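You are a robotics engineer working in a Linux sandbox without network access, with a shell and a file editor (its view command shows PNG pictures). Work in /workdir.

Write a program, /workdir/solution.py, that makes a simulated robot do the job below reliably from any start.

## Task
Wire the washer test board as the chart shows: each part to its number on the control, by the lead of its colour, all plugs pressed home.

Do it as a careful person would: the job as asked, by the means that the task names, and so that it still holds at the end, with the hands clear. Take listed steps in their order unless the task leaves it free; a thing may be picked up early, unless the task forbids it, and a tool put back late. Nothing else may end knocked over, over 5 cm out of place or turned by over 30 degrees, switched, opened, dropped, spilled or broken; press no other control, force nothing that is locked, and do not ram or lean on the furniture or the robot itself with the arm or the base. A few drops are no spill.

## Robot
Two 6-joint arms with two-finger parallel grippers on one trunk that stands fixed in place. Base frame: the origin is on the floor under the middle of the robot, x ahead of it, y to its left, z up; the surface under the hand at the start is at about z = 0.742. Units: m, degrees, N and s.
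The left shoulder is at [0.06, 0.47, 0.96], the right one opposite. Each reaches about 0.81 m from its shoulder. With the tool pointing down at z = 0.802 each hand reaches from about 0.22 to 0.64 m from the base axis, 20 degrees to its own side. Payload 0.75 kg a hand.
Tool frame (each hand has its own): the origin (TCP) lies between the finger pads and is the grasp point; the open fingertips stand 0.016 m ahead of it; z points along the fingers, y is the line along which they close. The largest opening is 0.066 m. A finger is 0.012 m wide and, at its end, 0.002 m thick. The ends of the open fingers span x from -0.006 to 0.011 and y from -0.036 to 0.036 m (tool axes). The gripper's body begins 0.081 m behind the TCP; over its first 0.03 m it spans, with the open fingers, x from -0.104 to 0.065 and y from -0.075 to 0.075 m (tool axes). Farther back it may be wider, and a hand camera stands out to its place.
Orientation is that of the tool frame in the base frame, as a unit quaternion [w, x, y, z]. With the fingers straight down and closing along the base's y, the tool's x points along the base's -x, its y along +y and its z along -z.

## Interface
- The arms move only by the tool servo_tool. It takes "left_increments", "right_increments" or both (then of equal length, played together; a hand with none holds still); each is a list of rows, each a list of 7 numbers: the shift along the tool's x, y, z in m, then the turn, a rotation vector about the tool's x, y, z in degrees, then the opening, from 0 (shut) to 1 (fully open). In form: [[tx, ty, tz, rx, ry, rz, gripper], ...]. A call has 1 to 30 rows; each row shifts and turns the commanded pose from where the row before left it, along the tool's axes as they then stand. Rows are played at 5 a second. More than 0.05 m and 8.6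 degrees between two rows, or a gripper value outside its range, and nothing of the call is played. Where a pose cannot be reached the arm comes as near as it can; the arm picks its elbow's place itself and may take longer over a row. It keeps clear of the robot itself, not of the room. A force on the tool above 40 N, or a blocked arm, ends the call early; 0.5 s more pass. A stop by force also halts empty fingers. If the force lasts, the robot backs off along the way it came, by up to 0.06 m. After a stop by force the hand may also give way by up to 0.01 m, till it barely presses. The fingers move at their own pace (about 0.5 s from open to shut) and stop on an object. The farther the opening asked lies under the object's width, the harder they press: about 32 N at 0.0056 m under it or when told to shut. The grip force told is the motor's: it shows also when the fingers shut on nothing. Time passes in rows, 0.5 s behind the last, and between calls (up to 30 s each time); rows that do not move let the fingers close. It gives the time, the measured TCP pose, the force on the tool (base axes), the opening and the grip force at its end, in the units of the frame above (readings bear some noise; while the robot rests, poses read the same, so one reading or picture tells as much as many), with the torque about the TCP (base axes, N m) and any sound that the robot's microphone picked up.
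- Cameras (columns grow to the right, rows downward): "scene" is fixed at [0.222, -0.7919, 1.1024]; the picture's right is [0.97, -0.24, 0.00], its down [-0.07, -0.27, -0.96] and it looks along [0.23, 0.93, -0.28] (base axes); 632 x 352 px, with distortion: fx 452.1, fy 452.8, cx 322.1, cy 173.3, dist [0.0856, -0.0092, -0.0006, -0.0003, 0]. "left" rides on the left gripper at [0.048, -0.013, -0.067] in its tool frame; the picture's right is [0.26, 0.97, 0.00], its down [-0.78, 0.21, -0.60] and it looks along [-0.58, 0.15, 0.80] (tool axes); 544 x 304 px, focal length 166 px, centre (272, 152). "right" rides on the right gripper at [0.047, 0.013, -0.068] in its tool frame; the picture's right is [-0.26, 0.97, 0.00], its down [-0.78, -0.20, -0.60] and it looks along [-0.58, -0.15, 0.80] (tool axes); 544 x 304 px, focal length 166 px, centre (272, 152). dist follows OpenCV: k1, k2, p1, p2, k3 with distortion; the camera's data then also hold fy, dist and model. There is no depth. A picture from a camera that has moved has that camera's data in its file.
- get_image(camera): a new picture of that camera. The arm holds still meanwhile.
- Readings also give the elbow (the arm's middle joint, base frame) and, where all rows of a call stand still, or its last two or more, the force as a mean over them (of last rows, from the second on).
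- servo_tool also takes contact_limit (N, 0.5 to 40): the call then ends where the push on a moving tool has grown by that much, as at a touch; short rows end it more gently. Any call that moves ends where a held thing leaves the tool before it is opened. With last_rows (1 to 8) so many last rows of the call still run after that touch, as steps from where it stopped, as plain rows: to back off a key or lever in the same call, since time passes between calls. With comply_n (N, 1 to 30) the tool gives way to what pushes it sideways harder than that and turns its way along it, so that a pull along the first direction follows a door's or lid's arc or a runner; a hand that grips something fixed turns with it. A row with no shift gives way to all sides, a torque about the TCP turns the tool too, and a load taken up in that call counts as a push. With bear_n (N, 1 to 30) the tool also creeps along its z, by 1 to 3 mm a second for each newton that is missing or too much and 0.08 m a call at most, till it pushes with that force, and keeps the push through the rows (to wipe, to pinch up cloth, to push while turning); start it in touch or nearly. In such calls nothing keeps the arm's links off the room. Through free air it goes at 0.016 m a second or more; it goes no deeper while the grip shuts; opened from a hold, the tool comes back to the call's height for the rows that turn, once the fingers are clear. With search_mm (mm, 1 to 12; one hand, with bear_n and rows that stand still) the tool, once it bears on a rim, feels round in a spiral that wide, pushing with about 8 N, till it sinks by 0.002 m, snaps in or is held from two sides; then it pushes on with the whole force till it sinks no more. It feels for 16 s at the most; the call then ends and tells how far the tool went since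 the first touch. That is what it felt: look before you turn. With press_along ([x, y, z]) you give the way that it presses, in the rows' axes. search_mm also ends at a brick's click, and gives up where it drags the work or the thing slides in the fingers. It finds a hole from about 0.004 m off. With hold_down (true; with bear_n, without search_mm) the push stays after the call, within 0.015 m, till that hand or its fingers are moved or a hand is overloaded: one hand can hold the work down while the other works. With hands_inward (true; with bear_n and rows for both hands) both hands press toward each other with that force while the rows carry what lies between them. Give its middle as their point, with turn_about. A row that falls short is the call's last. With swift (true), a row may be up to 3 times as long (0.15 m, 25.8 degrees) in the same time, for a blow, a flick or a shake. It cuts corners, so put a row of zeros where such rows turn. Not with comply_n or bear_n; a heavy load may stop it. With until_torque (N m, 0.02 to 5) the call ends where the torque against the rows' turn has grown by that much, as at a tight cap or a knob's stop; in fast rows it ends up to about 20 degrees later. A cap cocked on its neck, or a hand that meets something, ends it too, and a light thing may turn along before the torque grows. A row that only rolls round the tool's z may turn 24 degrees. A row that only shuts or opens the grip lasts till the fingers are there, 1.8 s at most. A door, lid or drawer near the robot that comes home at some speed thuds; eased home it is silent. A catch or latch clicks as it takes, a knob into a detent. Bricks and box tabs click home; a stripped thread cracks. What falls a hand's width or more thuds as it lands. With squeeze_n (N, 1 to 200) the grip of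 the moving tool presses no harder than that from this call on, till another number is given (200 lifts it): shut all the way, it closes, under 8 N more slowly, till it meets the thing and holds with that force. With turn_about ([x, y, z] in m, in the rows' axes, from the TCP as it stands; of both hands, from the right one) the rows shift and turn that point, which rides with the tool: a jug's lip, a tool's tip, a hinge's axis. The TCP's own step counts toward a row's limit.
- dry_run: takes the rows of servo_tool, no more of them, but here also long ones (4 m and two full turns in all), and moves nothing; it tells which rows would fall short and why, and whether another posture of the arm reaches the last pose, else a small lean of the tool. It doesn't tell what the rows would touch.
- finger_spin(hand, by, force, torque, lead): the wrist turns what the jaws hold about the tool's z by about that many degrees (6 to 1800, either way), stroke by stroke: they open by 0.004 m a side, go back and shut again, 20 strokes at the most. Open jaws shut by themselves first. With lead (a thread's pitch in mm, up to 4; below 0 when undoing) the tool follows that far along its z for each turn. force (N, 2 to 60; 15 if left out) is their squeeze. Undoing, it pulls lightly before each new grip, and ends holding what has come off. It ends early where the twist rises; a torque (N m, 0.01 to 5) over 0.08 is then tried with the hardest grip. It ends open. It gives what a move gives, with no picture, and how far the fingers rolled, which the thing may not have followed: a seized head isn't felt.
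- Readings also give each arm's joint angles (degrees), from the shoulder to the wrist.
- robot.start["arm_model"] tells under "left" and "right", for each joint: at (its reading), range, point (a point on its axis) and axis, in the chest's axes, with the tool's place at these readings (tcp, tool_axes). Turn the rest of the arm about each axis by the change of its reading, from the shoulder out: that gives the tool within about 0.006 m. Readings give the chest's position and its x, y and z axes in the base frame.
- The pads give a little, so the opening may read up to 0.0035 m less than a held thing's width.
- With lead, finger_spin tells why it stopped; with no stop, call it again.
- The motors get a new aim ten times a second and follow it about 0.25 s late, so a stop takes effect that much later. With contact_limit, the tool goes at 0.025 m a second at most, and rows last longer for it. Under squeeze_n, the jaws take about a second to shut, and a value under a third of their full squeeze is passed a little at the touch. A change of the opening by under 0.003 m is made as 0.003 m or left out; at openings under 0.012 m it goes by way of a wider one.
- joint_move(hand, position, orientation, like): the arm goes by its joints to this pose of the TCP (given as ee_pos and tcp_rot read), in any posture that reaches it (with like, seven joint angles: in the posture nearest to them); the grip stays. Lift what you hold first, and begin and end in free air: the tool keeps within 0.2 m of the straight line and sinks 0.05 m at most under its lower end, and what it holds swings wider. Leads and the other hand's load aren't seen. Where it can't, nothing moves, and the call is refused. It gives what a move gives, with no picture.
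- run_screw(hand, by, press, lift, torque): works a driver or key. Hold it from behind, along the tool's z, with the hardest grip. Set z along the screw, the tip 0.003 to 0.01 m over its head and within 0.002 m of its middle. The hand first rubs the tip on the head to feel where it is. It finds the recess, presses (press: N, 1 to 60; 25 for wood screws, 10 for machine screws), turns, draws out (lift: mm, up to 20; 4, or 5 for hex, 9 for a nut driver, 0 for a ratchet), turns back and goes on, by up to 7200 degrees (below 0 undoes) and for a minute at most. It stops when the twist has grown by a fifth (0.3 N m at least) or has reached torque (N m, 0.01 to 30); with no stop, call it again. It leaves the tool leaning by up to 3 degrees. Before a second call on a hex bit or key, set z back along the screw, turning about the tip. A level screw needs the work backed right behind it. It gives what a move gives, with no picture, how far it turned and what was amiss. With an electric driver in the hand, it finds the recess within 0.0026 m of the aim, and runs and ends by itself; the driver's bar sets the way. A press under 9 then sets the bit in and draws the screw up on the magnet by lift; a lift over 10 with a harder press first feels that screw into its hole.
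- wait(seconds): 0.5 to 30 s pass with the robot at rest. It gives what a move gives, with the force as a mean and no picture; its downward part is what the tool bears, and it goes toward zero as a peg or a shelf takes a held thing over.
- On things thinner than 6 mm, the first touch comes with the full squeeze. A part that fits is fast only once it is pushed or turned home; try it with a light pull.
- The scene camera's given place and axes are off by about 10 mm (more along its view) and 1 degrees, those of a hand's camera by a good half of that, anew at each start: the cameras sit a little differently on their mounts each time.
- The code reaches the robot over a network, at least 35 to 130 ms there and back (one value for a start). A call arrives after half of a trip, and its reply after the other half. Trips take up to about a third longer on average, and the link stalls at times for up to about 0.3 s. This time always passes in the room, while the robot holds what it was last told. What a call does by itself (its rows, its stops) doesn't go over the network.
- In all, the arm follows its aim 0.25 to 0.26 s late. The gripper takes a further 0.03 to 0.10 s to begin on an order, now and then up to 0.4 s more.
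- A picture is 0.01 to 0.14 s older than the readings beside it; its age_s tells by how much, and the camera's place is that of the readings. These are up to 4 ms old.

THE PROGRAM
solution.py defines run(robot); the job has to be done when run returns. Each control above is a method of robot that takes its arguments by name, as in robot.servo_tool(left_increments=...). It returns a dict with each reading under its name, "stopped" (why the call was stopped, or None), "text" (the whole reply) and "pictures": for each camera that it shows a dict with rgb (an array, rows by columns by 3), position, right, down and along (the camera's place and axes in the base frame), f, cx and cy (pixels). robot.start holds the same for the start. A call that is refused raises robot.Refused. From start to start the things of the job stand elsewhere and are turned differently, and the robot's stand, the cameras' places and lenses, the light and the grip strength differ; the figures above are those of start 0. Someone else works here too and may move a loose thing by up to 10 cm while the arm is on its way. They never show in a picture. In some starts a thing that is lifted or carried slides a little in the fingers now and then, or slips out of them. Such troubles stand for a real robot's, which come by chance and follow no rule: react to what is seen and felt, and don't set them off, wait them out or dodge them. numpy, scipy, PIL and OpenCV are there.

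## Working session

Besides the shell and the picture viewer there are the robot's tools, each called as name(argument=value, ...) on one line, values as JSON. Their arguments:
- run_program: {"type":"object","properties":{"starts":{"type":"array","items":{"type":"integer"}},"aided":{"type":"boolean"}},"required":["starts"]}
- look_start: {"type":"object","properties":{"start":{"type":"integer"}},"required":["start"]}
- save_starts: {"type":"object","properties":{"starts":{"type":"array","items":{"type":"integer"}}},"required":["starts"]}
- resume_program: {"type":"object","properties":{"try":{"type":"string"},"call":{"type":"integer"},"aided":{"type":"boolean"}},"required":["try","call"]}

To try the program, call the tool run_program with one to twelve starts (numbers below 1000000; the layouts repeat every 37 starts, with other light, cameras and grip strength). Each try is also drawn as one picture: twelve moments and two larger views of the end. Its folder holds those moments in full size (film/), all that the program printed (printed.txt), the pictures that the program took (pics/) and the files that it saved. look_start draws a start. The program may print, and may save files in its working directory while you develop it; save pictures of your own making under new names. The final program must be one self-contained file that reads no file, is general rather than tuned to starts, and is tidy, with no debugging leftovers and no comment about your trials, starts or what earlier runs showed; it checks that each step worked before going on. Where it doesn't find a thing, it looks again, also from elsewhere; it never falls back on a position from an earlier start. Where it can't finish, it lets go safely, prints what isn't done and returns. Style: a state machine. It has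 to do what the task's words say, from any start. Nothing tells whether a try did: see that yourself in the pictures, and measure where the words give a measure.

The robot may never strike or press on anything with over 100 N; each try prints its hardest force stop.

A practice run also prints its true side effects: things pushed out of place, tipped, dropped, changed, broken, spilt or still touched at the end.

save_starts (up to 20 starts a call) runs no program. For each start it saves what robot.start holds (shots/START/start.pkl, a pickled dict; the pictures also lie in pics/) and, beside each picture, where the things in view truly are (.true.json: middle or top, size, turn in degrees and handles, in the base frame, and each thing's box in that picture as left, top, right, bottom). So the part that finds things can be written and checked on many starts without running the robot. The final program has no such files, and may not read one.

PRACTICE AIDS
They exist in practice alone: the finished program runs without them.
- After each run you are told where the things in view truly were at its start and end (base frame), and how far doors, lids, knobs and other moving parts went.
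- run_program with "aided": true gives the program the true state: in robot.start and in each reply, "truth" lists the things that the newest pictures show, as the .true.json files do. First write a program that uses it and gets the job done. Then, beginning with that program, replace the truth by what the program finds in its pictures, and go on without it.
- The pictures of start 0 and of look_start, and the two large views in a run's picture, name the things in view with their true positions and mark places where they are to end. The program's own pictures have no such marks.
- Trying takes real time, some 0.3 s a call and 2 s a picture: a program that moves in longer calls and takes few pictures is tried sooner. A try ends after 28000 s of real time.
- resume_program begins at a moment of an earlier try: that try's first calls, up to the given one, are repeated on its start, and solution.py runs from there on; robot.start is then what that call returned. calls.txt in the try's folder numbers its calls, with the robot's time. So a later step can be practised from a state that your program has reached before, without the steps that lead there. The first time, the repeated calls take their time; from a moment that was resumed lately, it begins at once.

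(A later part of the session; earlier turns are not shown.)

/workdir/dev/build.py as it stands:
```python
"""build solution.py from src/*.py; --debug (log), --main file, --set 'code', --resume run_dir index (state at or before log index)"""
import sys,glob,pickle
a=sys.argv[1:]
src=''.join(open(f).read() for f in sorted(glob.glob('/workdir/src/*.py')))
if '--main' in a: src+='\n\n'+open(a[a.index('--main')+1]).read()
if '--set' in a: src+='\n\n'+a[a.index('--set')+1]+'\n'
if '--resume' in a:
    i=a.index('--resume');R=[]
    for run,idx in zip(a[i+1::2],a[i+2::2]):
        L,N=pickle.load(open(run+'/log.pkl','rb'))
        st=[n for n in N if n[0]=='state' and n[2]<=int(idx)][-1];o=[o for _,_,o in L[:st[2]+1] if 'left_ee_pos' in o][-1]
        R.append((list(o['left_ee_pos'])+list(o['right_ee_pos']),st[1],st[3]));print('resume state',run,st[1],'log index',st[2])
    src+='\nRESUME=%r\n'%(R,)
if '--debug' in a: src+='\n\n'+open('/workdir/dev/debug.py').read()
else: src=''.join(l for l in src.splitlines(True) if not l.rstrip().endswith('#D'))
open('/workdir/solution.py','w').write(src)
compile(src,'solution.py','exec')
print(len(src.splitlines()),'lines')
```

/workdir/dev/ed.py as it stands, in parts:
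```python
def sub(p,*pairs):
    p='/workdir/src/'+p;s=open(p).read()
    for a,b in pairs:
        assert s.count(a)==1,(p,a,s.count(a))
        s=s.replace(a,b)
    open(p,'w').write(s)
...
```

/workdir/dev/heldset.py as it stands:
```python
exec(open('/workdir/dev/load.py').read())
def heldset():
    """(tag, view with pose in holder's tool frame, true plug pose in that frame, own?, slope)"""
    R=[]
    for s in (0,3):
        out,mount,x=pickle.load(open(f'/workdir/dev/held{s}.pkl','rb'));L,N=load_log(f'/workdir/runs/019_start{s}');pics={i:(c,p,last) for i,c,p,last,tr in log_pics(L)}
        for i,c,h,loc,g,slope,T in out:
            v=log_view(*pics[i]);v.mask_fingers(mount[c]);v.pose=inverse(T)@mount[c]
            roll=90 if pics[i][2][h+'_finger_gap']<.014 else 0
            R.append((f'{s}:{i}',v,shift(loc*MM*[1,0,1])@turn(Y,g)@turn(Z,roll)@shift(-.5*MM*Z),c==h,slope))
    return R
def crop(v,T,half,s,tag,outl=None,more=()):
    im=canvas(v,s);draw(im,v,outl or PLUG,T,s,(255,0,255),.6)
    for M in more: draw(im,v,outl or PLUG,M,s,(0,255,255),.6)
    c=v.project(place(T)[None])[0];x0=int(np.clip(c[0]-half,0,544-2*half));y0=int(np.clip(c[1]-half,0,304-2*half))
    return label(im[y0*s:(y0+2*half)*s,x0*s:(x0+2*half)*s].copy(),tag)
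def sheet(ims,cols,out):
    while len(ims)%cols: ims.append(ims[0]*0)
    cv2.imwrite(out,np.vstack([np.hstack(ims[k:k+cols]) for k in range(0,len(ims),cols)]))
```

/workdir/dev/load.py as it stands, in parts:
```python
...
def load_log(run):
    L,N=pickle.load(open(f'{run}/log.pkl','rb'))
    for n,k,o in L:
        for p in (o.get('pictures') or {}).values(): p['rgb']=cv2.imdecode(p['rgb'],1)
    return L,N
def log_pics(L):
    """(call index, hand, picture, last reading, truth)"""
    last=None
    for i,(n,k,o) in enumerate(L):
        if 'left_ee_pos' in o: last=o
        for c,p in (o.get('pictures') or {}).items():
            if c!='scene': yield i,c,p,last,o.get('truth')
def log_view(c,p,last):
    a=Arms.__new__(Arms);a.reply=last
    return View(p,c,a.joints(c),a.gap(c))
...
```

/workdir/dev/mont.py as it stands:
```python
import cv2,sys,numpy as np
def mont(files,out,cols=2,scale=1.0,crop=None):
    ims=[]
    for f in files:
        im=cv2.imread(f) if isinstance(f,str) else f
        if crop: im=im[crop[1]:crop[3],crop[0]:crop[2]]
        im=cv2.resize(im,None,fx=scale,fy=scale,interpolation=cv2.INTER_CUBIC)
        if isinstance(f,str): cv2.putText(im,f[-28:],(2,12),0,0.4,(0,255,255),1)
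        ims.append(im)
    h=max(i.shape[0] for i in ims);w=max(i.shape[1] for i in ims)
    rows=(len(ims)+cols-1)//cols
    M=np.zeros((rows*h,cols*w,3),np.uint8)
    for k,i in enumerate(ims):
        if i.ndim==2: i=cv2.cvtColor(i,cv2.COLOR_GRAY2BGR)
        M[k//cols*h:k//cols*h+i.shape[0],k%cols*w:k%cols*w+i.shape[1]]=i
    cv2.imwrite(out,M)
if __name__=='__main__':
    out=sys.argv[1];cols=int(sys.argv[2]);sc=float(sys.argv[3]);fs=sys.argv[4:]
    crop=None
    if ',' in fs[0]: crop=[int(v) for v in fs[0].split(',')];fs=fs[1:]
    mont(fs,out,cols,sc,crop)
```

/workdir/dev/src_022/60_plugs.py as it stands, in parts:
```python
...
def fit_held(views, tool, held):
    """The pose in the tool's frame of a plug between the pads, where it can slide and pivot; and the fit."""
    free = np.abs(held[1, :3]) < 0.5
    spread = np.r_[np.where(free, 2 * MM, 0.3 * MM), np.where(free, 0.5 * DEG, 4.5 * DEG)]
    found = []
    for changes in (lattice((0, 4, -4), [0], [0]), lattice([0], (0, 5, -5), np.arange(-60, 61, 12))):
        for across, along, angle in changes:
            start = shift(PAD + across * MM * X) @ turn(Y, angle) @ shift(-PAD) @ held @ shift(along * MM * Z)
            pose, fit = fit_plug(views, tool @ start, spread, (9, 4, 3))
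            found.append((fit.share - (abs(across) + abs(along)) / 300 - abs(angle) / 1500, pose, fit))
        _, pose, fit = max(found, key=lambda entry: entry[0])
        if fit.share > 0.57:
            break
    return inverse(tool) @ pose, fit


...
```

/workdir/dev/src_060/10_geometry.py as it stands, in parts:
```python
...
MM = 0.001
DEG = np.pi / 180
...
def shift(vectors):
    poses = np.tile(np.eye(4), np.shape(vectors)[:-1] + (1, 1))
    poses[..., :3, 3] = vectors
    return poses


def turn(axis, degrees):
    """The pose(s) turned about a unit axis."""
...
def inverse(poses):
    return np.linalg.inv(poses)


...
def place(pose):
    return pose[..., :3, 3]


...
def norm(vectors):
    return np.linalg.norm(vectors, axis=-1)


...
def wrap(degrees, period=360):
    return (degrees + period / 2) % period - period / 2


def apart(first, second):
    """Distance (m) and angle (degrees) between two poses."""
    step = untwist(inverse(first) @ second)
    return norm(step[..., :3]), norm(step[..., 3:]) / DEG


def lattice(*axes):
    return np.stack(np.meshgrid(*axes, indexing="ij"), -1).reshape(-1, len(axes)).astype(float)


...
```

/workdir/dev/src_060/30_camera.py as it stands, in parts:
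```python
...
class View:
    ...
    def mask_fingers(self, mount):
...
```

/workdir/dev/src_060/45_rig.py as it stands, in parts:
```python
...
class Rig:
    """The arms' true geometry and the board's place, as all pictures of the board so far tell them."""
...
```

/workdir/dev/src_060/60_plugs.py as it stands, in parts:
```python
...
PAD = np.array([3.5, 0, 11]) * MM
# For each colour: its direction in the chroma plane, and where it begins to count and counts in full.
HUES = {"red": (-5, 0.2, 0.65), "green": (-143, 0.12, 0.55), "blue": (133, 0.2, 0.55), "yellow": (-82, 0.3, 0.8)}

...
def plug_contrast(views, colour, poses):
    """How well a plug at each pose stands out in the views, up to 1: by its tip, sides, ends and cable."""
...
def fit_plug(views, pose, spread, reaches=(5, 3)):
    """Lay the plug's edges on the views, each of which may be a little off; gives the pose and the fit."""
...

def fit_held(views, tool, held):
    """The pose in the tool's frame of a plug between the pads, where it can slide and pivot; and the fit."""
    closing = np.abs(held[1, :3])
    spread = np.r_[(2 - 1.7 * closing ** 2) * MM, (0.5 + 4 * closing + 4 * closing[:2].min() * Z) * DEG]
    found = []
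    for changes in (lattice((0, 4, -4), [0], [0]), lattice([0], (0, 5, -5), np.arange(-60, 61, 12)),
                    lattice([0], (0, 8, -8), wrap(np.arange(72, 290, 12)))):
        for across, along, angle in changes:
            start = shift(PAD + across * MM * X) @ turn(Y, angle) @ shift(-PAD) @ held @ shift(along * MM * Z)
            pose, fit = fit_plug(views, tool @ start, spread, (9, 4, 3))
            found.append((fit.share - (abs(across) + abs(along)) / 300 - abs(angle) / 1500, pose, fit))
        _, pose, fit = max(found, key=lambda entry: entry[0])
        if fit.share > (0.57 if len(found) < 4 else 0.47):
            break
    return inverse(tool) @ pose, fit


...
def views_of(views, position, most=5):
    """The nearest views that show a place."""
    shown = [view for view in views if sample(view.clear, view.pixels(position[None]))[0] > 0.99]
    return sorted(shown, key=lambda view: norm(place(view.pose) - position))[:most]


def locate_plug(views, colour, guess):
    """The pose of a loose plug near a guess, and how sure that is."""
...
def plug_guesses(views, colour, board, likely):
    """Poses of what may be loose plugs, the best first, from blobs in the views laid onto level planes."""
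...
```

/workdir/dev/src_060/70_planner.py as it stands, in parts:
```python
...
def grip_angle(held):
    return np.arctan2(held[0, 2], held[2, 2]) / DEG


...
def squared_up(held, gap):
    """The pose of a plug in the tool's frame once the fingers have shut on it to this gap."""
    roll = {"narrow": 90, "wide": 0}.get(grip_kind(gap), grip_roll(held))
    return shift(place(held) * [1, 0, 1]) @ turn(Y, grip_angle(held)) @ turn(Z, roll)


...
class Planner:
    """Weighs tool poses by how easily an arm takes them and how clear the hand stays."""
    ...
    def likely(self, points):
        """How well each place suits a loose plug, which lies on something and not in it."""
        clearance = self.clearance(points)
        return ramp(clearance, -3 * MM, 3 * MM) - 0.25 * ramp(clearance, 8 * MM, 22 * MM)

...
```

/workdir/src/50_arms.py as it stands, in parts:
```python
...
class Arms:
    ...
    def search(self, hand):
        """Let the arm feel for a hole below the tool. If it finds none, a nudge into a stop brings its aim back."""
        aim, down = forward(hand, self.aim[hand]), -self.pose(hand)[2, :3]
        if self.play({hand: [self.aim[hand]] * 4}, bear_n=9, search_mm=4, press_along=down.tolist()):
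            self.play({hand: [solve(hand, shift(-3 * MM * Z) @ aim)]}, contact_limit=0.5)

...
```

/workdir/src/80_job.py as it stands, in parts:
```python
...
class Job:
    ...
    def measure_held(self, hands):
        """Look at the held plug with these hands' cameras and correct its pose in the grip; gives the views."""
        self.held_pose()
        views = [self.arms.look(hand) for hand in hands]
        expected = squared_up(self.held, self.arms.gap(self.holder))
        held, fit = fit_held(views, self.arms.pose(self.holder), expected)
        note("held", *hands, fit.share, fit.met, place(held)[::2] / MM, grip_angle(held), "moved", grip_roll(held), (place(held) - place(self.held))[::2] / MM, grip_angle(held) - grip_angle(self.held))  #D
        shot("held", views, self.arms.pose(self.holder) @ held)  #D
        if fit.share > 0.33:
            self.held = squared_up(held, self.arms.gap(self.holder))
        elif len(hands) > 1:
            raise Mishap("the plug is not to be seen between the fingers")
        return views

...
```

```bash
cd /workdir && cat > dev/t_held3.py <<'E'
exec(open('/workdir/dev/heldset.py').read())
import re
from multiprocessing import Pool
def one(d):
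    out=[];T=open(d+'/trace.txt').read().splitlines();W=[]
    for l in T:
        w=l.split()
        if len(w)>3 and w[2]=='=====': col=w[3]
        m=re.search(r'held ((?:left |right )+)(\S+) (\S+) \[(\S+) (\S+)\] (\S+) moved (\S+) \[(\S+) (\S+)\] (\S+)',l)
        if m and float(m[2])<=.575: W.append((int(w[0]),len(m[1].split()),col,[float(x) for x in m.groups()[1:]]))
    if not W: return out
    L,N=load_log(d);pics={i:(c,p,last,tr) for i,c,p,last,tr in log_pics(L)};S={n[2]:n for n in N if n[0]=='shot'}
    rig=Rig();vars(rig).update(pickle.loads([n for n in N if n[0]=='state'][-1][3])['rig'])
    for i,k,col,(share,met,x,z,a,roll,dx,dz,da) in W:
        V=[];holder=None
        for j in range(i-k+1,i+1):
            c,p,la,_=pics[j];v=log_view(c,p,la);v.pose=S[j][4];V.append(v)
            if .008<v.gap<.0225: holder=v
            else: v.mask_fingers(rig.mount[c])
        if holder is None: continue
        tool=holder.pose@inverse(rig.mount[holder.hand])
        held=squared_up(shift(np.array([x-dx,0,z-dz])*MM)@turn(Y,a-da)@turn(Z,roll),holder.gap);F=[]
        for stage,changes in enumerate((lattice((0,4,-4),[0],[0]),lattice([0],(0,5,-5),np.arange(-60,61,12)),lattice([0],(0,8,-8),wrap(np.arange(72,290,12))))):
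            for across,along,angle in changes:
                start=shift(PAD+across*MM*X)@turn(Y,angle)@shift(-PAD)@held@shift(along*MM*Z)
                pose,fit=fit_plug(V,tool@start,np.r_[(2-1.7*np.abs(held[1,:3])**2)*MM,(0.5+4*np.abs(held[1,:3])+4*np.abs(held[1,:2]).min()*Z)*DEG],(9,4,3))
                F.append((stage,fit.share,(abs(across)+abs(along))/300+abs(angle)/1500,plug_contrast(V,col,pose[None])[0],inverse(tool)@pose,fit.met))
        tr=[t for j in range(i-k+1,i+1) for t in pics[j][3] or [] if t['name']==col+' plug' and norm(np.array(t['centre'])-place(tool))<.06]
        for v in V: v.maps={}
        out.append(dict(tag=d[14:]+':%d'%i,F=F,tool=tool,held=held,col=col,truth=tr[:1],view=holder,n=k))
    return out
with Pool(2) as P: R=sum(P.map(one,sorted(sum((glob.glob('runs/'+g) for g in sys.argv[1:]),[]))),[])
pickle.dump(R,open('/tmp/held3.pkl','wb'));print(len(R))
E
time python3 dev/t_held3.py '041_*' '051_*' '060_*'
cat > dev/t_held4.py <<'E'
exec(open('/workdir/dev/heldset.py').read())
R=pickle.load(open('/tmp/held3.pkl','rb'));ims=[]
def choose(F,stops,wc,wp=0):
    for stage,stop in enumerate(stops):
        b=max((f for f in F if f[0]<=stage),key=lambda f:f[1]-f[2]+wc*f[3])
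        if b[1]>stop: break
    return b
for r in R:
    B=[choose(r['F'],s,w) for s,w in(((.57,.47,0),0),((.57,.57,0),0),((.57,.57,0),.15))]
    if max(apart(B[0][4],b[4])[1] for b in B)>10 or max(apart(B[0][4],b[4])[0] for b in B)>.003:
        tl=lambda b:np.degrees(np.arccos(abs((r['tool']@b[4])[2,2])))
        print(r['tag'],r['col'],r['n'],'prior %.0f'%grip_angle(r['held']),*['| %.2f c%.2f a%.0f tilt %.0f'%(b[1],b[3],grip_angle(b[4]),tl(b)) for b in B],'TRUE',[t.get('tilt') for t in r['truth']])
import collections;print(collections.Counter((r['col'],r['n']) for r in R))
E
python3 dev/t_held4.py
```

```text
162
115:221 green 1 prior 43 | 0.50 c0.57 a47 tilt 2 | 0.57 c0.03 a-34 tilt 78 | 0.50 c0.57 a47 tilt 2 TRUE [5]
117:229 blue 1 prior 83 | 0.52 c0.66 a88 tilt 89 | 0.71 c0.03 a-25 tilt 23 | 0.52 c0.66 a88 tilt 89 TRUE [91]
128:840 yellow 1 prior -90 | 0.45 c-0.03 a-44 tilt 43 | 0.45 c-0.03 a-44 tilt 43 | 0.44 c0.65 a-60 tilt 59 TRUE [90]
128:849 yellow 2 prior -101 | 0.45 c0.20 a-105 tilt 78 | 0.45 c0.20 a-105 tilt 78 | 0.44 c0.67 a-67 tilt 78 TRUE [113]
138:446 black 1 prior 26 | 0.57 c-0.18 a36 tilt 8 | 0.57 c-0.18 a36 tilt 8 | 0.51 c0.53 a50 tilt 22 TRUE [5]
138:453 black 1 prior 36 | 0.49 c0.54 a37 tilt 10 | 0.54 c-0.05 a-34 tilt 62 | 0.49 c0.54 a37 tilt 10 TRUE [4]
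146:441 red 1 prior 27 | 0.49 c0.00 a-33 tilt 61 | 0.49 c0.00 a-33 tilt 61 | 0.44 c0.63 a34 tilt 7 TRUE [2]
146:443 red 1 prior -33 | 0.50 c0.01 a-33 tilt 61 | 0.50 c0.01 a-33 tilt 61 | 0.47 c0.62 a20 tilt 8 TRUE [3]
192:332 black 2 prior 107 | 0.50 c-0.46 a87 tilt 84 | 0.66 c0.45 a-149 tilt 85 | 0.66 c0.45 a-149 tilt 85 TRUE [85]
192:337 black 2 prior 84 | 0.51 c-0.19 a66 tilt 83 | 0.71 c0.13 a-150 tilt 85 | 0.71 c0.13 a-150 tilt 85 TRUE [85]
192:345 black 2 prior 66 | 0.51 c-0.35 a32 tilt 88 | 0.68 c0.26 a-149 tilt 88 | 0.68 c0.26 a-149 tilt 88 TRUE [92]
192:350 black 2 prior 31 | 0.51 c-0.21 a56 tilt 90 | 0.62 c-0.18 a-148 tilt 89 | 0.62 c-0.18 a-148 tilt 89 TRUE [92]
192:355 black 2 prior 56 | 0.52 c-0.37 a56 tilt 90 | 0.68 c0.21 a-149 tilt 88 | 0.68 c0.21 a-149 tilt 88 TRUE [93]
192:360 black 2 prior 56 | 0.49 c-0.38 a116 tilt 85 | 0.68 c0.22 a-149 tilt 87 | 0.68 c0.22 a-149 tilt 87 TRUE [93]
192:371 black 2 prior 116 | 0.55 c-0.14 a165 tilt 89 | 0.70 c0.48 a-149 tilt 81 | 0.70 c0.48 a-149 tilt 81 TRUE [82]
202:422 red 1 prior 98 | 0.44 c-0.42 a60 tilt 52 | 0.44 c-0.42 a60 tilt 52 | 0.41 c0.19 a78 tilt 70 TRUE [90]
Counter({('yellow', 1): 25, ('green', 1): 24, ('red', 1): 24, ('black', 1): 20, ('yellow', 2): 20, ('blue', 1): 16, ('black', 2): 14, ('green', 2): 7, ('red', 2): 7, ('blue', 2): 5})
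real	1m50.421s
user	3m15.495s
sys	0m3.208s
```

```bash
cd /workdir && cat > /tmp/e.py <<'E'
exec(open('/workdir/dev/ed.py').read())
sub('60_plugs.py',("def fit_held(views, tool, held):","def fit_held(views, colour, tool, held):"),
("""            found.append((fit.share - (abs(across) + abs(along)) / 300 - abs(angle) / 1500, pose, fit))
""","""            surprise = (abs(across) + abs(along)) / 300 + abs(angle) / 1500
            found.append((fit.share + 0.18 * plug_contrast(views, colour, pose[None])[0] - surprise, pose, fit))
"""),
("if fit.share > (0.57 if len(found) < 4 else 0.47):","if fit.share > 0.57:"))
sub('80_job.py',("fit_held(views, self.arms.pose","fit_held(views, self.colour, self.arms.pose"))
E
python3 /tmp/e.py; sed -i 's/((.57,.57,0),0),((.57,.57,0),.15)/((.57,.57,0),.18)/' dev/t_held4.py; python3 dev/t_held4.py | grep -v "^192"; python3 dev/tr.py 060_start202 641 715 | cut -c1-200
```

```text
128:840 yellow 1 prior -90 | 0.45 c-0.03 a-44 tilt 43 | 0.44 c0.65 a-60 tilt 59 TRUE [90]
128:849 yellow 2 prior -101 | 0.45 c0.20 a-105 tilt 78 | 0.44 c0.67 a-67 tilt 78 TRUE [113]
138:446 black 1 prior 26 | 0.57 c-0.18 a36 tilt 8 | 0.51 c0.53 a50 tilt 22 TRUE [5]
146:441 red 1 prior 27 | 0.49 c0.00 a-33 tilt 61 | 0.44 c0.63 a34 tilt 7 TRUE [2]
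146:443 red 1 prior -33 | 0.50 c0.01 a-33 tilt 61 | 0.47 c0.62 a20 tilt 8 TRUE [3]
202:422 red 1 prior 98 | 0.44 c-0.42 a60 tilt 52 | 0.41 c0.19 a78 tilt 70 TRUE [90]
Counter({('yellow', 1): 25, ('green', 1): 24, ('red', 1): 24, ('black', 1): 20, ('yellow', 2): 20, ('blue', 1): 16, ('black', 2): 14, ('green', 2): 7, ('red', 2): 7, ('blue', 2): 5})
641 t1145 ===== yellow (134.7, 52) right
653 t1159 seen yellow [8.0 333 -37 57] [32 95 -27 25] TRUE [  3 335 -37] t90 [ -5 145  12] t0
665 t1174 seen yellow [32 144 -27 28] [22 145 -19.6 31] [28 118 -24 19.5] TRUE [  3 335 -37] t90 [ -5 145  12] t0
671 t1182 seen yellow [0.9 128 8.5 25] [-5.5 102 -24 20] [-7.2 104 -25 25] [-4.4 110 -13.1 19.1] [-2.6 102 -28 22] TRUE [  3 335 -37] t90 [ -5 145  12] t0
699 t1223 pick left 0.556 0.686 [7.9 333 -36] [-0.0 -57 -2.2] [-86 -94 -50]
701 t1225 pick left 0.446 0.691 [7.9 333 -36] [0.1 -57 -1.9] [-86 -94 -50]
701 t1225 ===== yellow (134.7, 52) right
707 t1232 seen yellow [8.5 332 -37 49] [1.2 137 7.8 18.8] TRUE [  3 335 -37] t90 [ -5 145  12] t0
713 t1240 seen yellow [4.1 131 2.8 32] [8.7 332 -37 57] [3.1 135 8.0 10.4] [5.2 131 6.8 28] TRUE [  3 335 -37] t90 [ -5 145  12] t0
```

```bash
cd /workdir && python3 dev/lost.py view/l1.png 060_start202:yellow:642:745:9 060_start202:yellow:532:570:3 060_start212:blue:220:262:6; python3 dev/tr.py 060_start202 531 575 | cut -c1-200;  python3 dev/tr.py 060_start212 219 265 | cut -c1-200; cat src/20_edges.py src/30_camera.py
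```

```text
060_start202:yellow:642:745:9 25 [  3. 335. -37.] 90
060_start202:yellow:532:570:3 33 [148. 237. -40.] 90
060_start212:blue:220:262:6 15 [ 132. -204.  -30.] 61
531 t976 ===== yellow (0, 144) left
537 t983 seen yellow [198 249 -40 51] [152 236 -39 57] [169 258 0.5 23] [137 242 -5.1 24] [195 251 -37 26] TRUE [148 237 -40] t90 [193 251 -40] t90
543 t991 seen yellow [152 235 -41 45] [194 261 -40 27] TRUE [148 237 -40] t90 [193 251 -40] t90
549 t997 seen yellow [198 250 -41 68] [196 250 -37 67] [198 250 -40 35] [152 235 -40 54] [161 252 10.6 28] TRUE [148 237 -40] t90 [193 251 -40] t90
555 t1006 seen yellow [191 253 -36 34] TRUE [148 237 -40] t90 [193 251 -40] t90
561 t1013 seen yellow [155 236 -43 51] [200 250 -42 48] TRUE [148 237 -40] t90 [193 251 -40] t90
219 t416 ===== blue (0, 0) right
225 t423 seen blue [133 -202 -32 61] [134 -201 -29 41] [136 -205 -31 23] [134 -206 -36 29] [117 -215 -3.6 25] TRUE [134 -53  13] t3 [ 132 -204  -30] t61
231 t430 seen blue [132 -205 -29 50] [133 -202 -27 37] [134 -202 -34 25] [119 -232 2.6 21] [122 -224 0.5 18.7] TRUE [134 -53  13] t3 [ 132 -204  -30] t61
237 t438 seen blue [133 -202 -31 58] [134 -199 -30 37] [-28 -19.1 1.7 24] [-28 -18.0 -0.6 19.6] [167 -27 -25 24] TRUE [134 -53  13] t3 [ 132 -204  -30] t61
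249 t455 seen blue [134 -202 -33 55] [137 -202 -34 32] [135 -201 -33 30] [134 -202 -28 25] [125 -206 10.9 22] TRUE [134 -53  13] t3 [ 132 -204  -30] t61
255 t462 seen blue [159 -40 -34 19.6] [157 -44 -30 19.8] [147 -50 8.2 37] [146 -50 7.6 30] [147 -49 3.6 32] TRUE [134 -53  13] t3 [ 132 -204  -30] t61
262 t472 seen blue [-25 -28 -15.9 45] [-18.3 -42 -31 34] [-25 -29 -17.6 42] [-25 -25 -15.9 45] [-19.1 -41 -28 41] TRUE [134 -53  13] t3 [ 132 -204  -30] t61


# ---------------------------------------------------------------- fitting models to pictures

def sample(image, pixels):
    """The image at pixel positions (... x 2), interpolated; zero outside it."""
    grid = np.clip(pixels, -9, 9999).astype(np.float32).reshape(-1, pixels.shape[-2], 2)
    values = cv2.remap(image, grid, None, cv2.INTER_LINEAR)
    return values.reshape(pixels.shape[:-1] + image.shape[2:])


class Outline:
    """Points along the edges of a rigid thing, and the boxes that can hide them."""

    def __init__(self):
        self.rows = np.zeros((0, 10))
        self.solids = np.zeros((0, 2, 3))

    def line(self, start, end, spacing, dark=(0, 0, 0), weight=1.0):
        """An edge (mm); dark points to its darker side, where that is known."""
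        start, end = np.array(start, float), np.array(end, float)
        count = max(1, round(norm(end - start) / spacing))
        step = (end - start) / count
        rows = [np.r_[(start + (i + 0.5) * step) * MM, step * MM, np.array(dark) * MM, weight]
                for i in range(count)]
        self.rows = np.vstack([self.rows, rows])

    def patch(self, xs, ys, z, spacing, darkness=0, weight=1.0):
        """A level rectangle that is darker (1) or lighter (-1) than its ground."""
        for i, inward in ((0, darkness), (1, -darkness)):
            self.line((xs[i], ys[0], z), (xs[i], ys[1], z), spacing, inward * X, weight)
            self.line((xs[0], ys[i], z), (xs[1], ys[i], z), spacing, inward * Y, weight)

    def solid(self, xs, ys, zs):
        corners = np.array([xs, ys, zs], float).T + [[0.05], [-0.05]]
        self.solids = np.vstack([self.solids, [corners * MM]])

    def box(self, xs, ys, zs, spacing, weight=1.0):
        for z in zs:
            self.patch(xs, ys, z, spacing, weight=weight)
        for x, y in lattice(xs, ys):
            self.line((x, y, zs[0]), (x, y, zs[1]), spacing, weight=weight)
        self.solid(xs, ys, zs)

    def hidden(self, points, eye):
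        """Which points lie behind one of the solids, seen from the eye."""
        rays = (eye - points + 1e-9)[:, None, None]
        spans = (self.solids[None] - points[:, None, None]) / rays
        enter, leave = spans.min(2).max(-1), spans.max(2).min(-1)
        return ((enter < leave) & (leave > 0) & (enter < 1)).any(1)


def find_edges(view, pixels, normals, darker, reach, keep=4):
    """Offsets and strengths of the sharpest edges across each pixel."""
    steps = np.arange(-reach - 1, reach + 1.1, 0.5)
    track = pixels[:, None] + steps[:, None] * normals[:, None]
    aside = (normals[:, ::-1] * [1, -1])[:, None]
    profile = sum(sample(view.rgb, track + k * aside) for k in (-1, 0, 1)) / 3
    slope = profile[:, 2:] - profile[:, :-2]
    size = norm(slope)
    before, peak, after = size[:, :-2], size[:, 1:-1], size[:, 2:]
    contrast = norm(slope[:, 1:-1] / (profile[:, 2:-2] + 25))
    strength = contrast ** 2 / (contrast ** 2 + 0.1 ** 2)
    strength *= (peak > before) & (peak >= after) & (sample(view.clear, track[:, 2:-2]) > 0.99)
    strength *= slope[:, 1:-1].sum(-1) * darker[:, None] <= 0
    offset = steps[2:-2] + 0.25 * (after - before) / np.maximum(2 * peak - before - after, 1e-6)
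    best = np.argsort(-strength, 1)[:, :keep]
    return np.clip(np.take_along_axis(offset, best, 1), -99, 99), np.take_along_axis(strength, best, 1)


def edge_terms(view, outline, poses, reach):
    """Edge candidates for the visible outline at poses[0], and how it moves with the other poses."""
    points = outline.rows[:, :3]
    pixels = view.project(carry(poses[0], points))
    shown = (sample(view.clear, pixels) > 0.99) & ~outline.hidden(points, place(inverse(poses[0])))
    if not shown.any():
        return None
    rows, points, pixels = outline.rows[shown], points[shown], pixels[shown]
    along = view.project(carry(poses[0], points + rows[:, 3:6] * 0.1)) - pixels
    normals = unit(along[:, ::-1] * [1, -1])
    darkward = view.project(carry(poses[0], points + rows[:, 6:9] * 0.1)) - pixels
    darker = np.sign((darkward * normals).sum(1).round(6))
    moves = ((view.project(carry(poses[1:], points)) - pixels) * normals).sum(-1).T
    weights = rows[:, 9] * np.minimum(1, 4 * norm(along))
    return (moves, weights, *find_edges(view, pixels, normals, darker, reach))


class Fit:
    """Parameters of a model, the share of its edges that were met, and what those tell."""

    def __init__(self, values, share=0.0, met=0.0, information=None):
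        self.values, self.share, self.met, self.information = values, share, met, information


def fit_edges(views, outline, in_camera, spread, reaches, start=None, tries=40):
    """Lay an outline on the edges of the views.

    in_camera(view, values) gives the model's poses in the camera for rows of parameters, which are
    expected about zero with the covariance spread @ spread.T.
    """
    count = spread.shape[1]
    state = np.zeros(count) if start is None else np.linalg.lstsq(spread, start, rcond=None)[0]
    random = np.random.default_rng(0)
    for reach in reaches:
        nudged = (state + np.vstack([np.zeros(count), np.eye(count) * 0.01])) @ spread.T
        terms = [edge_terms(view, outline, in_camera(view, nudged), reach) for view in views]
        terms = [term for term in terms if term]
        if not terms:
            return Fit(spread @ state)
        moves, weights, offsets, strengths = (np.concatenate(part) for part in zip(*terms))
        moves = moves / 0.01
        steps = random.normal(size=(tries, count)) * np.linspace(0, 1.5, tries)[:, None]
        steps /= np.maximum(1, np.abs(steps @ moves.T).mean(1) * 2 / reach)[:, None]
        for blur in np.r_[np.geomspace(max(1, reach / 4), 0.7, 8), 0.7, 0.7]:
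            misses = offsets - (steps @ moves.T)[..., None]
            votes = strengths * np.exp(-0.5 * np.minimum((misses / blur) ** 2, 60))
            belief = votes * (0.5 * weights / blur ** 2 / (votes.sum(-1) + 0.2))[..., None]
            information = (moves.T * belief.sum(-1)[:, None]) @ moves
            pull = (belief * misses).sum(-1) @ moves - (state + steps)
            steps += np.linalg.solve(information + np.eye(count), pull[..., None])[..., 0]
        met = votes.max(-1) @ weights
        best = np.argmax(met - 0.5 * norm(state + steps) ** 2)
        state, tries = state + steps[best], max(4, tries // 4)
    scale = np.linalg.pinv(spread)
    return Fit(spread @ state, met[best] / weights.sum(), met[best], scale.T @ information[best] @ scale)


def climb(score, starts, spread, rounds=6, brood=60):
    """Random hill climbing from each row of starts; gives the rows and scores, best first."""
    random = np.random.default_rng(0)
    rows = np.arange(len(starts))
    for size in np.geomspace(1, 0.25, rounds):
        steps = random.normal(size=(len(starts), brood, len(spread))) * spread * size
        steps[:, 0] = 0
        trials = starts[:, None] + steps
        scores = score(trials.reshape(-1, len(spread))).reshape(-1, brood)
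        starts = trials[rows, scores.argmax(1)]
    order = np.argsort(-scores.max(1))
    return starts[order], scores.max(1)[order]


# ---------------------------------------------------------------- hand cameras

# Convex pieces of one finger: tool x, distance from the gripping face, tool z (mm).
FINGER_PIECES = [
    [(8.5, 0, 16.8), (-0.5, -0.5, 15.5), (8.5, 2, 16), (-25, 6, -50), (-24, 7, -56), (20, 4.5, -38),
     (20, 25.5, -38), (-25, 25.5, -50), (19.5, 7, -57)],
    [(x, y, z) for x, z in ((19.5, -37), (24.2, -41.9), (26.4, -44.6), (27.5, -47.1), (27.6, -50.3),
                            (26.3, -53.2), (24.2, -55.6), (19.5, -57.5)) for y in (5.5, 26)],
    [(x, y, z) for x in (19.5, -19) for y in (7, 26) for z in (-56, -74)],
]


def finger_outline(gap, length):
    """The ends of both fingers, and their outer edges over the given share of their length."""
    outline = Outline()
    for side in (1, -1):
        for start, end, share, dark in (((8.5, 1.7, 16), (17.9, 21.1, -30), length, -X),
                                        ((-0.5, -0.3, 15.2), (-22, 5.7, -42), length, side * Y),
                                        ((-0.5, -0.3, 15.5), (8.5, 0, 16.8), 1, -Z)):
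            start, end = ((np.array(point) + Y * gap / MM / 2) * [1, side, 1] for point in (start, end))
            outline.line(start, start + (end - start) * share, 1.5, dark)
    return outline


def picture_pose(picture):
    pose = shift(picture["position"])
    axes = np.array([picture["right"], picture["down"], picture["along"]]).T
    pose[:3, :3] = Rotation.from_matrix(axes).as_matrix()
    return pose


class View:
    """One picture of a hand camera, with the state of its arm."""

    def __init__(self, picture, hand, joints, gap):
        self.hand, self.joints, self.gap = hand, joints, gap
        self.focal = picture["f"]
        self.centre = np.array([picture["cx"], picture["cy"]]) - 0.5
        self.rgb = cv2.GaussianBlur(np.asarray(picture["rgb"], np.float32), (0, 0), 0.6)
        self.clear = np.pad(np.ones(np.array(self.rgb.shape[:2]) - 6, np.float32), 3)
        self.pose = self.told_pose = picture_pose(picture)
        logs = np.log(self.rgb + 8)
        self.light = logs.mean(-1)
        self.chroma = logs[..., ::2] - logs[..., 1:2]
        self.chroma -= self.grey_point()
        self.maps = {}

    def grey_point(self):
        """The colour cast: the commonest nearly neutral chroma."""
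        chroma = self.chroma[::4, ::4][self.light[::4, ::4] > 4]
        grey = np.zeros(2, np.float32)
        for width in (0.15, 0.12, 0.1, 0.08, 0.08):
            weights = np.exp(-0.5 * (norm(chroma - grey) / width) ** 2)
            grey = weights @ chroma / (weights.sum() + 1)
        return grey

    def project(self, points):
        """Pixels of points in the camera's frame; those behind it land far outside."""
        depth = points[..., 2:]
        return np.where(depth > 0, points[..., :2], 1) / np.maximum(depth, 1e-4) * self.focal + self.centre

    def pixels(self, points):
        return self.project(carry(inverse(self.pose), points))

    def rays(self, pixels):
        flat = (pixels - self.centre) / self.focal
        return unit(np.c_[flat, np.ones(len(flat))]) @ self.pose[:3, :3].T

    def mask_fingers(self, mount):
        covered = np.zeros(self.clear.shape, np.uint8)
        for piece in FINGER_PIECES:
            for side in (1, -1):
                points = carry(inverse(mount), (np.array(piece) * MM + Y * self.gap / 2) * [1, side, 1])
                points[:, 2] = np.maximum(points[:, 2], MM)
                cv2.fillConvexPoly(covered, cv2.convexHull(self.project(points).round().astype(np.int32)), 1)
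        self.clear *= 1 - cv2.dilate(covered, np.ones((5, 5), np.uint8))


def fit_mount(views, mount):
    """The camera's true pose in the tool frame, from the open fingers' edges; and the fit's share."""
    spread = np.diag([5 * MM] * 3 + [0.5 * DEG] * 3)

    def in_camera(_, values):
        return inverse(mount @ twist(values))

    tips, whole = (finger_outline(views[0].gap, length) for length in (0.5, 1))
    starts = lattice(*[(-8, 0, 8)] * 3, [0], [0], [0]) * MM
    rough = (fit_edges(views, tips, in_camera, spread, (20, 8), start).values for start in starts)
    fit = max((fit_edges(views, whole, in_camera, spread, (6, 3), start) for start in rough), key=lambda fit: fit.share)
    return mount @ twist(fit.values), fit.share
```

View /workdir/view/l1.png

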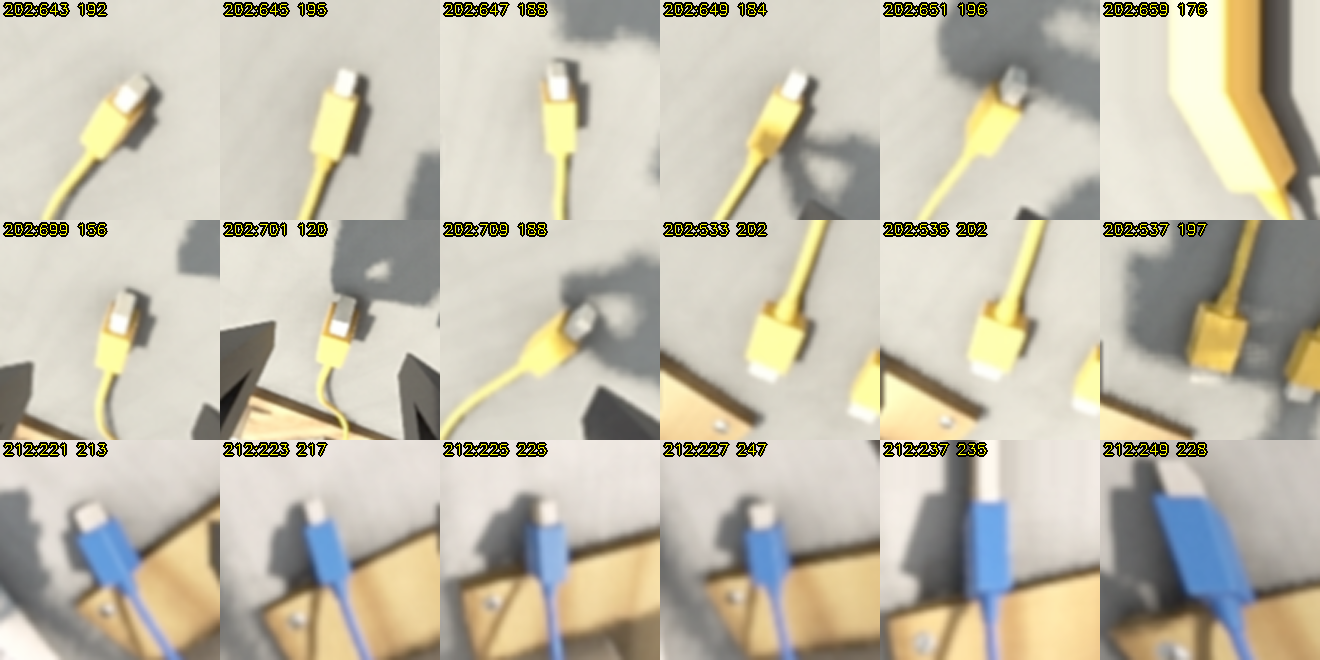

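```bash
cd /workdir && cat > dev/t_hue.py <<'E'
"""t_hue.py colour 'variants' runs: true / false sureness of logged scans"""
exec(open('/workdir/dev/load.py').read())
from multiprocessing import Pool
col=sys.argv[1];VAR=eval(sys.argv[2])
def one(d):
    T=[l.split() for l in open(d+'/trace.txt')];out=[]
    L,N=load_log(d);pics=[x for x in log_pics(L)]
    for n in N:
        if n[0]!='state' or n[1]!='find': continue
        s=pickle.loads(n[3])
        if s['job']['colour']!=col: continue
        rig=Rig();vars(rig).update(s['rig']);plan=Planner.__new__(Planner);plan.rig=rig;plan.seated=s['job']['seated']
        V=[];P={}
        for i,c,p,last,tr in [x for x in pics if x[0]>n[2]][:3]:
            v=log_view(c,p,last);v.mask_fingers(rig.mount[c]);v.pose=rig.tool(c,v.joints)@rig.mount[c];V.append(v)
            P.update({tuple(t['centre']):1 for t in tr or [] if t['name']==col+' plug'})
        P=np.array(list(P)+[(9,9,9)]);row=[]
        for var in VAR:
            exec(var,globals())
            for v in V: v.maps={}
            F=[locate_plug(views_of(V,place(g)) or V,col,g) for g in plug_guesses(V,col,rig.board,plan.likely)]
            F=[(norm(P-place(p)).min()<.012,su-.3*(1-plan.likely(place(p)[None])[0])) for p,su in F]
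            row.append([max([su for t,su in F if t==k],default=0) for k in (True,False)])
        out.append((d[14:]+':%d'%n[2],np.array(row)))
    return out
with Pool(2) as P: R=sum(P.map(one,sorted(sum((glob.glob('runs/'+g) for g in sys.argv[3:]),[]))),[])
A=np.array([r[1] for r in R])
for t,a in R:
    if a[:,0].min()<.63 or a[:,1].max()>.47: print(t,(a*100).round().astype(int).tolist())
print(len(A),'mean',A.mean(0).round(3).tolist(),'false max',A[:,:,1].max(0))
E
time python3 dev/t_hue.py yellow '["HUES[col]=%r"%(h,) for h in ((-82,.3,.8),(-85,.25,.65),(-88,.22,.55))]' '051_*' '060_*'
```

```text
156:622 [[79, 61], [79, 0], [79, 36]]
158:548 [[61, 18], [61, 14], [61, 17]]
161:675 [[44, 0], [47, 34], [47, 25]]
192:588 [[76, 47], [77, 55], [77, 47]]
198:540 [[64, 0], [65, 0], [61, 0]]
198:596 [[61, 42], [61, 0], [58, 0]]
202:531 [[57, 24], [63, 30], [68, 0]]
202:641 [[0, 0], [60, 0], [67, 34]]
202:701 [[53, 0], [58, 0], [63, 26]]
205:551 [[81, 60], [81, 53], [76, 0]]
207:553 [[71, 41], [62, 57], [68, 57]]
212:705 [[0, 0], [51, 0], [56, 0]]
218:612 [[65, 51], [72, 54], [72, 36]]
220:636 [[42, 0], [45, 0], [0, 0]]
51 mean [[0.686, 0.104], [0.712, 0.095], [0.706, 0.09]] false max [0.606 0.567 0.567]
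real	2m7.360s
user	4m5.744s
sys	0m1.226s
```

```bash
cd /workdir && sed -i 's/"yellow": (-82, 0.3, 0.8)/"yellow": (-86, 0.24, 0.6)/' src/60_plugs.py; python3 dev/t_hue.py blue '["HUES[col]=%r"%(h,) for h in ((133,.2,.55),(133,.15,.42))]' '051_*' '060_*'; python3 dev/t_hue.py red '["HUES[col]=%r"%(h,) for h in ((-5,.2,.65),(-3,.15,.48))]' '051_*' '060_*'; python3 dev/t_hue.py green '["HUES[col]=%r"%(h,) for h in ((-143,.12,.55),(-143,.1,.4))]' '051_*' '060_*'; python3 dev/t_hue.py black '["pass"]' '051_*' '060_*'
```

```text
212:219 [[61, 25], [64, 18]]
49 mean [[0.724, 0.109], [0.735, 0.107]] false max [0.384 0.461]
157:700 [[69, 37], [68, 52]]
158:428 [[57, 35], [59, 0]]
159:422 [[67, 47], [67, 55]]
162:535 [[72, 40], [71, 48]]
164:409 [[80, 45], [80, 53]]
165:533 [[0, 0], [0, 44]]
205:482 [[71, 33], [76, 51]]
206:423 [[79, 47], [80, 46]]
207:440 [[77, 71], [78, 55]]
212:593 [[68, 60], [70, 60]]
218:502 [[68, 51], [77, 55]]
220:516 [[62, 0], [62, 0]]
54 mean [[0.721, 0.129], [0.726, 0.171]] false max [0.705 0.599]
163:99 [[58, 0], [57, 54]]
51 mean [[0.723, 0.119], [0.725, 0.126]] false max [0.417 0.543]
157:414 [[29, 38]]
157:469 [[0, 28]]
162:365 [[46, 42]]
163:311 [[0, 46]]
165:342 [[0, 42]]
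191:311 [[0, 27]]
202:336 [[0, 16]]
205:348 [[41, 32]]
206:318 [[0, 28]]
212:373 [[34, 35]]
212:430 [[36, 33]]
220:409 [[0, 20]]
50 mean [[0.589, 0.209]] false max [0.458]
```

```bash
cd /workdir && cp -r src dev/src_064 && python3 dev/build.py --debug
```

```text
1709 lines
```

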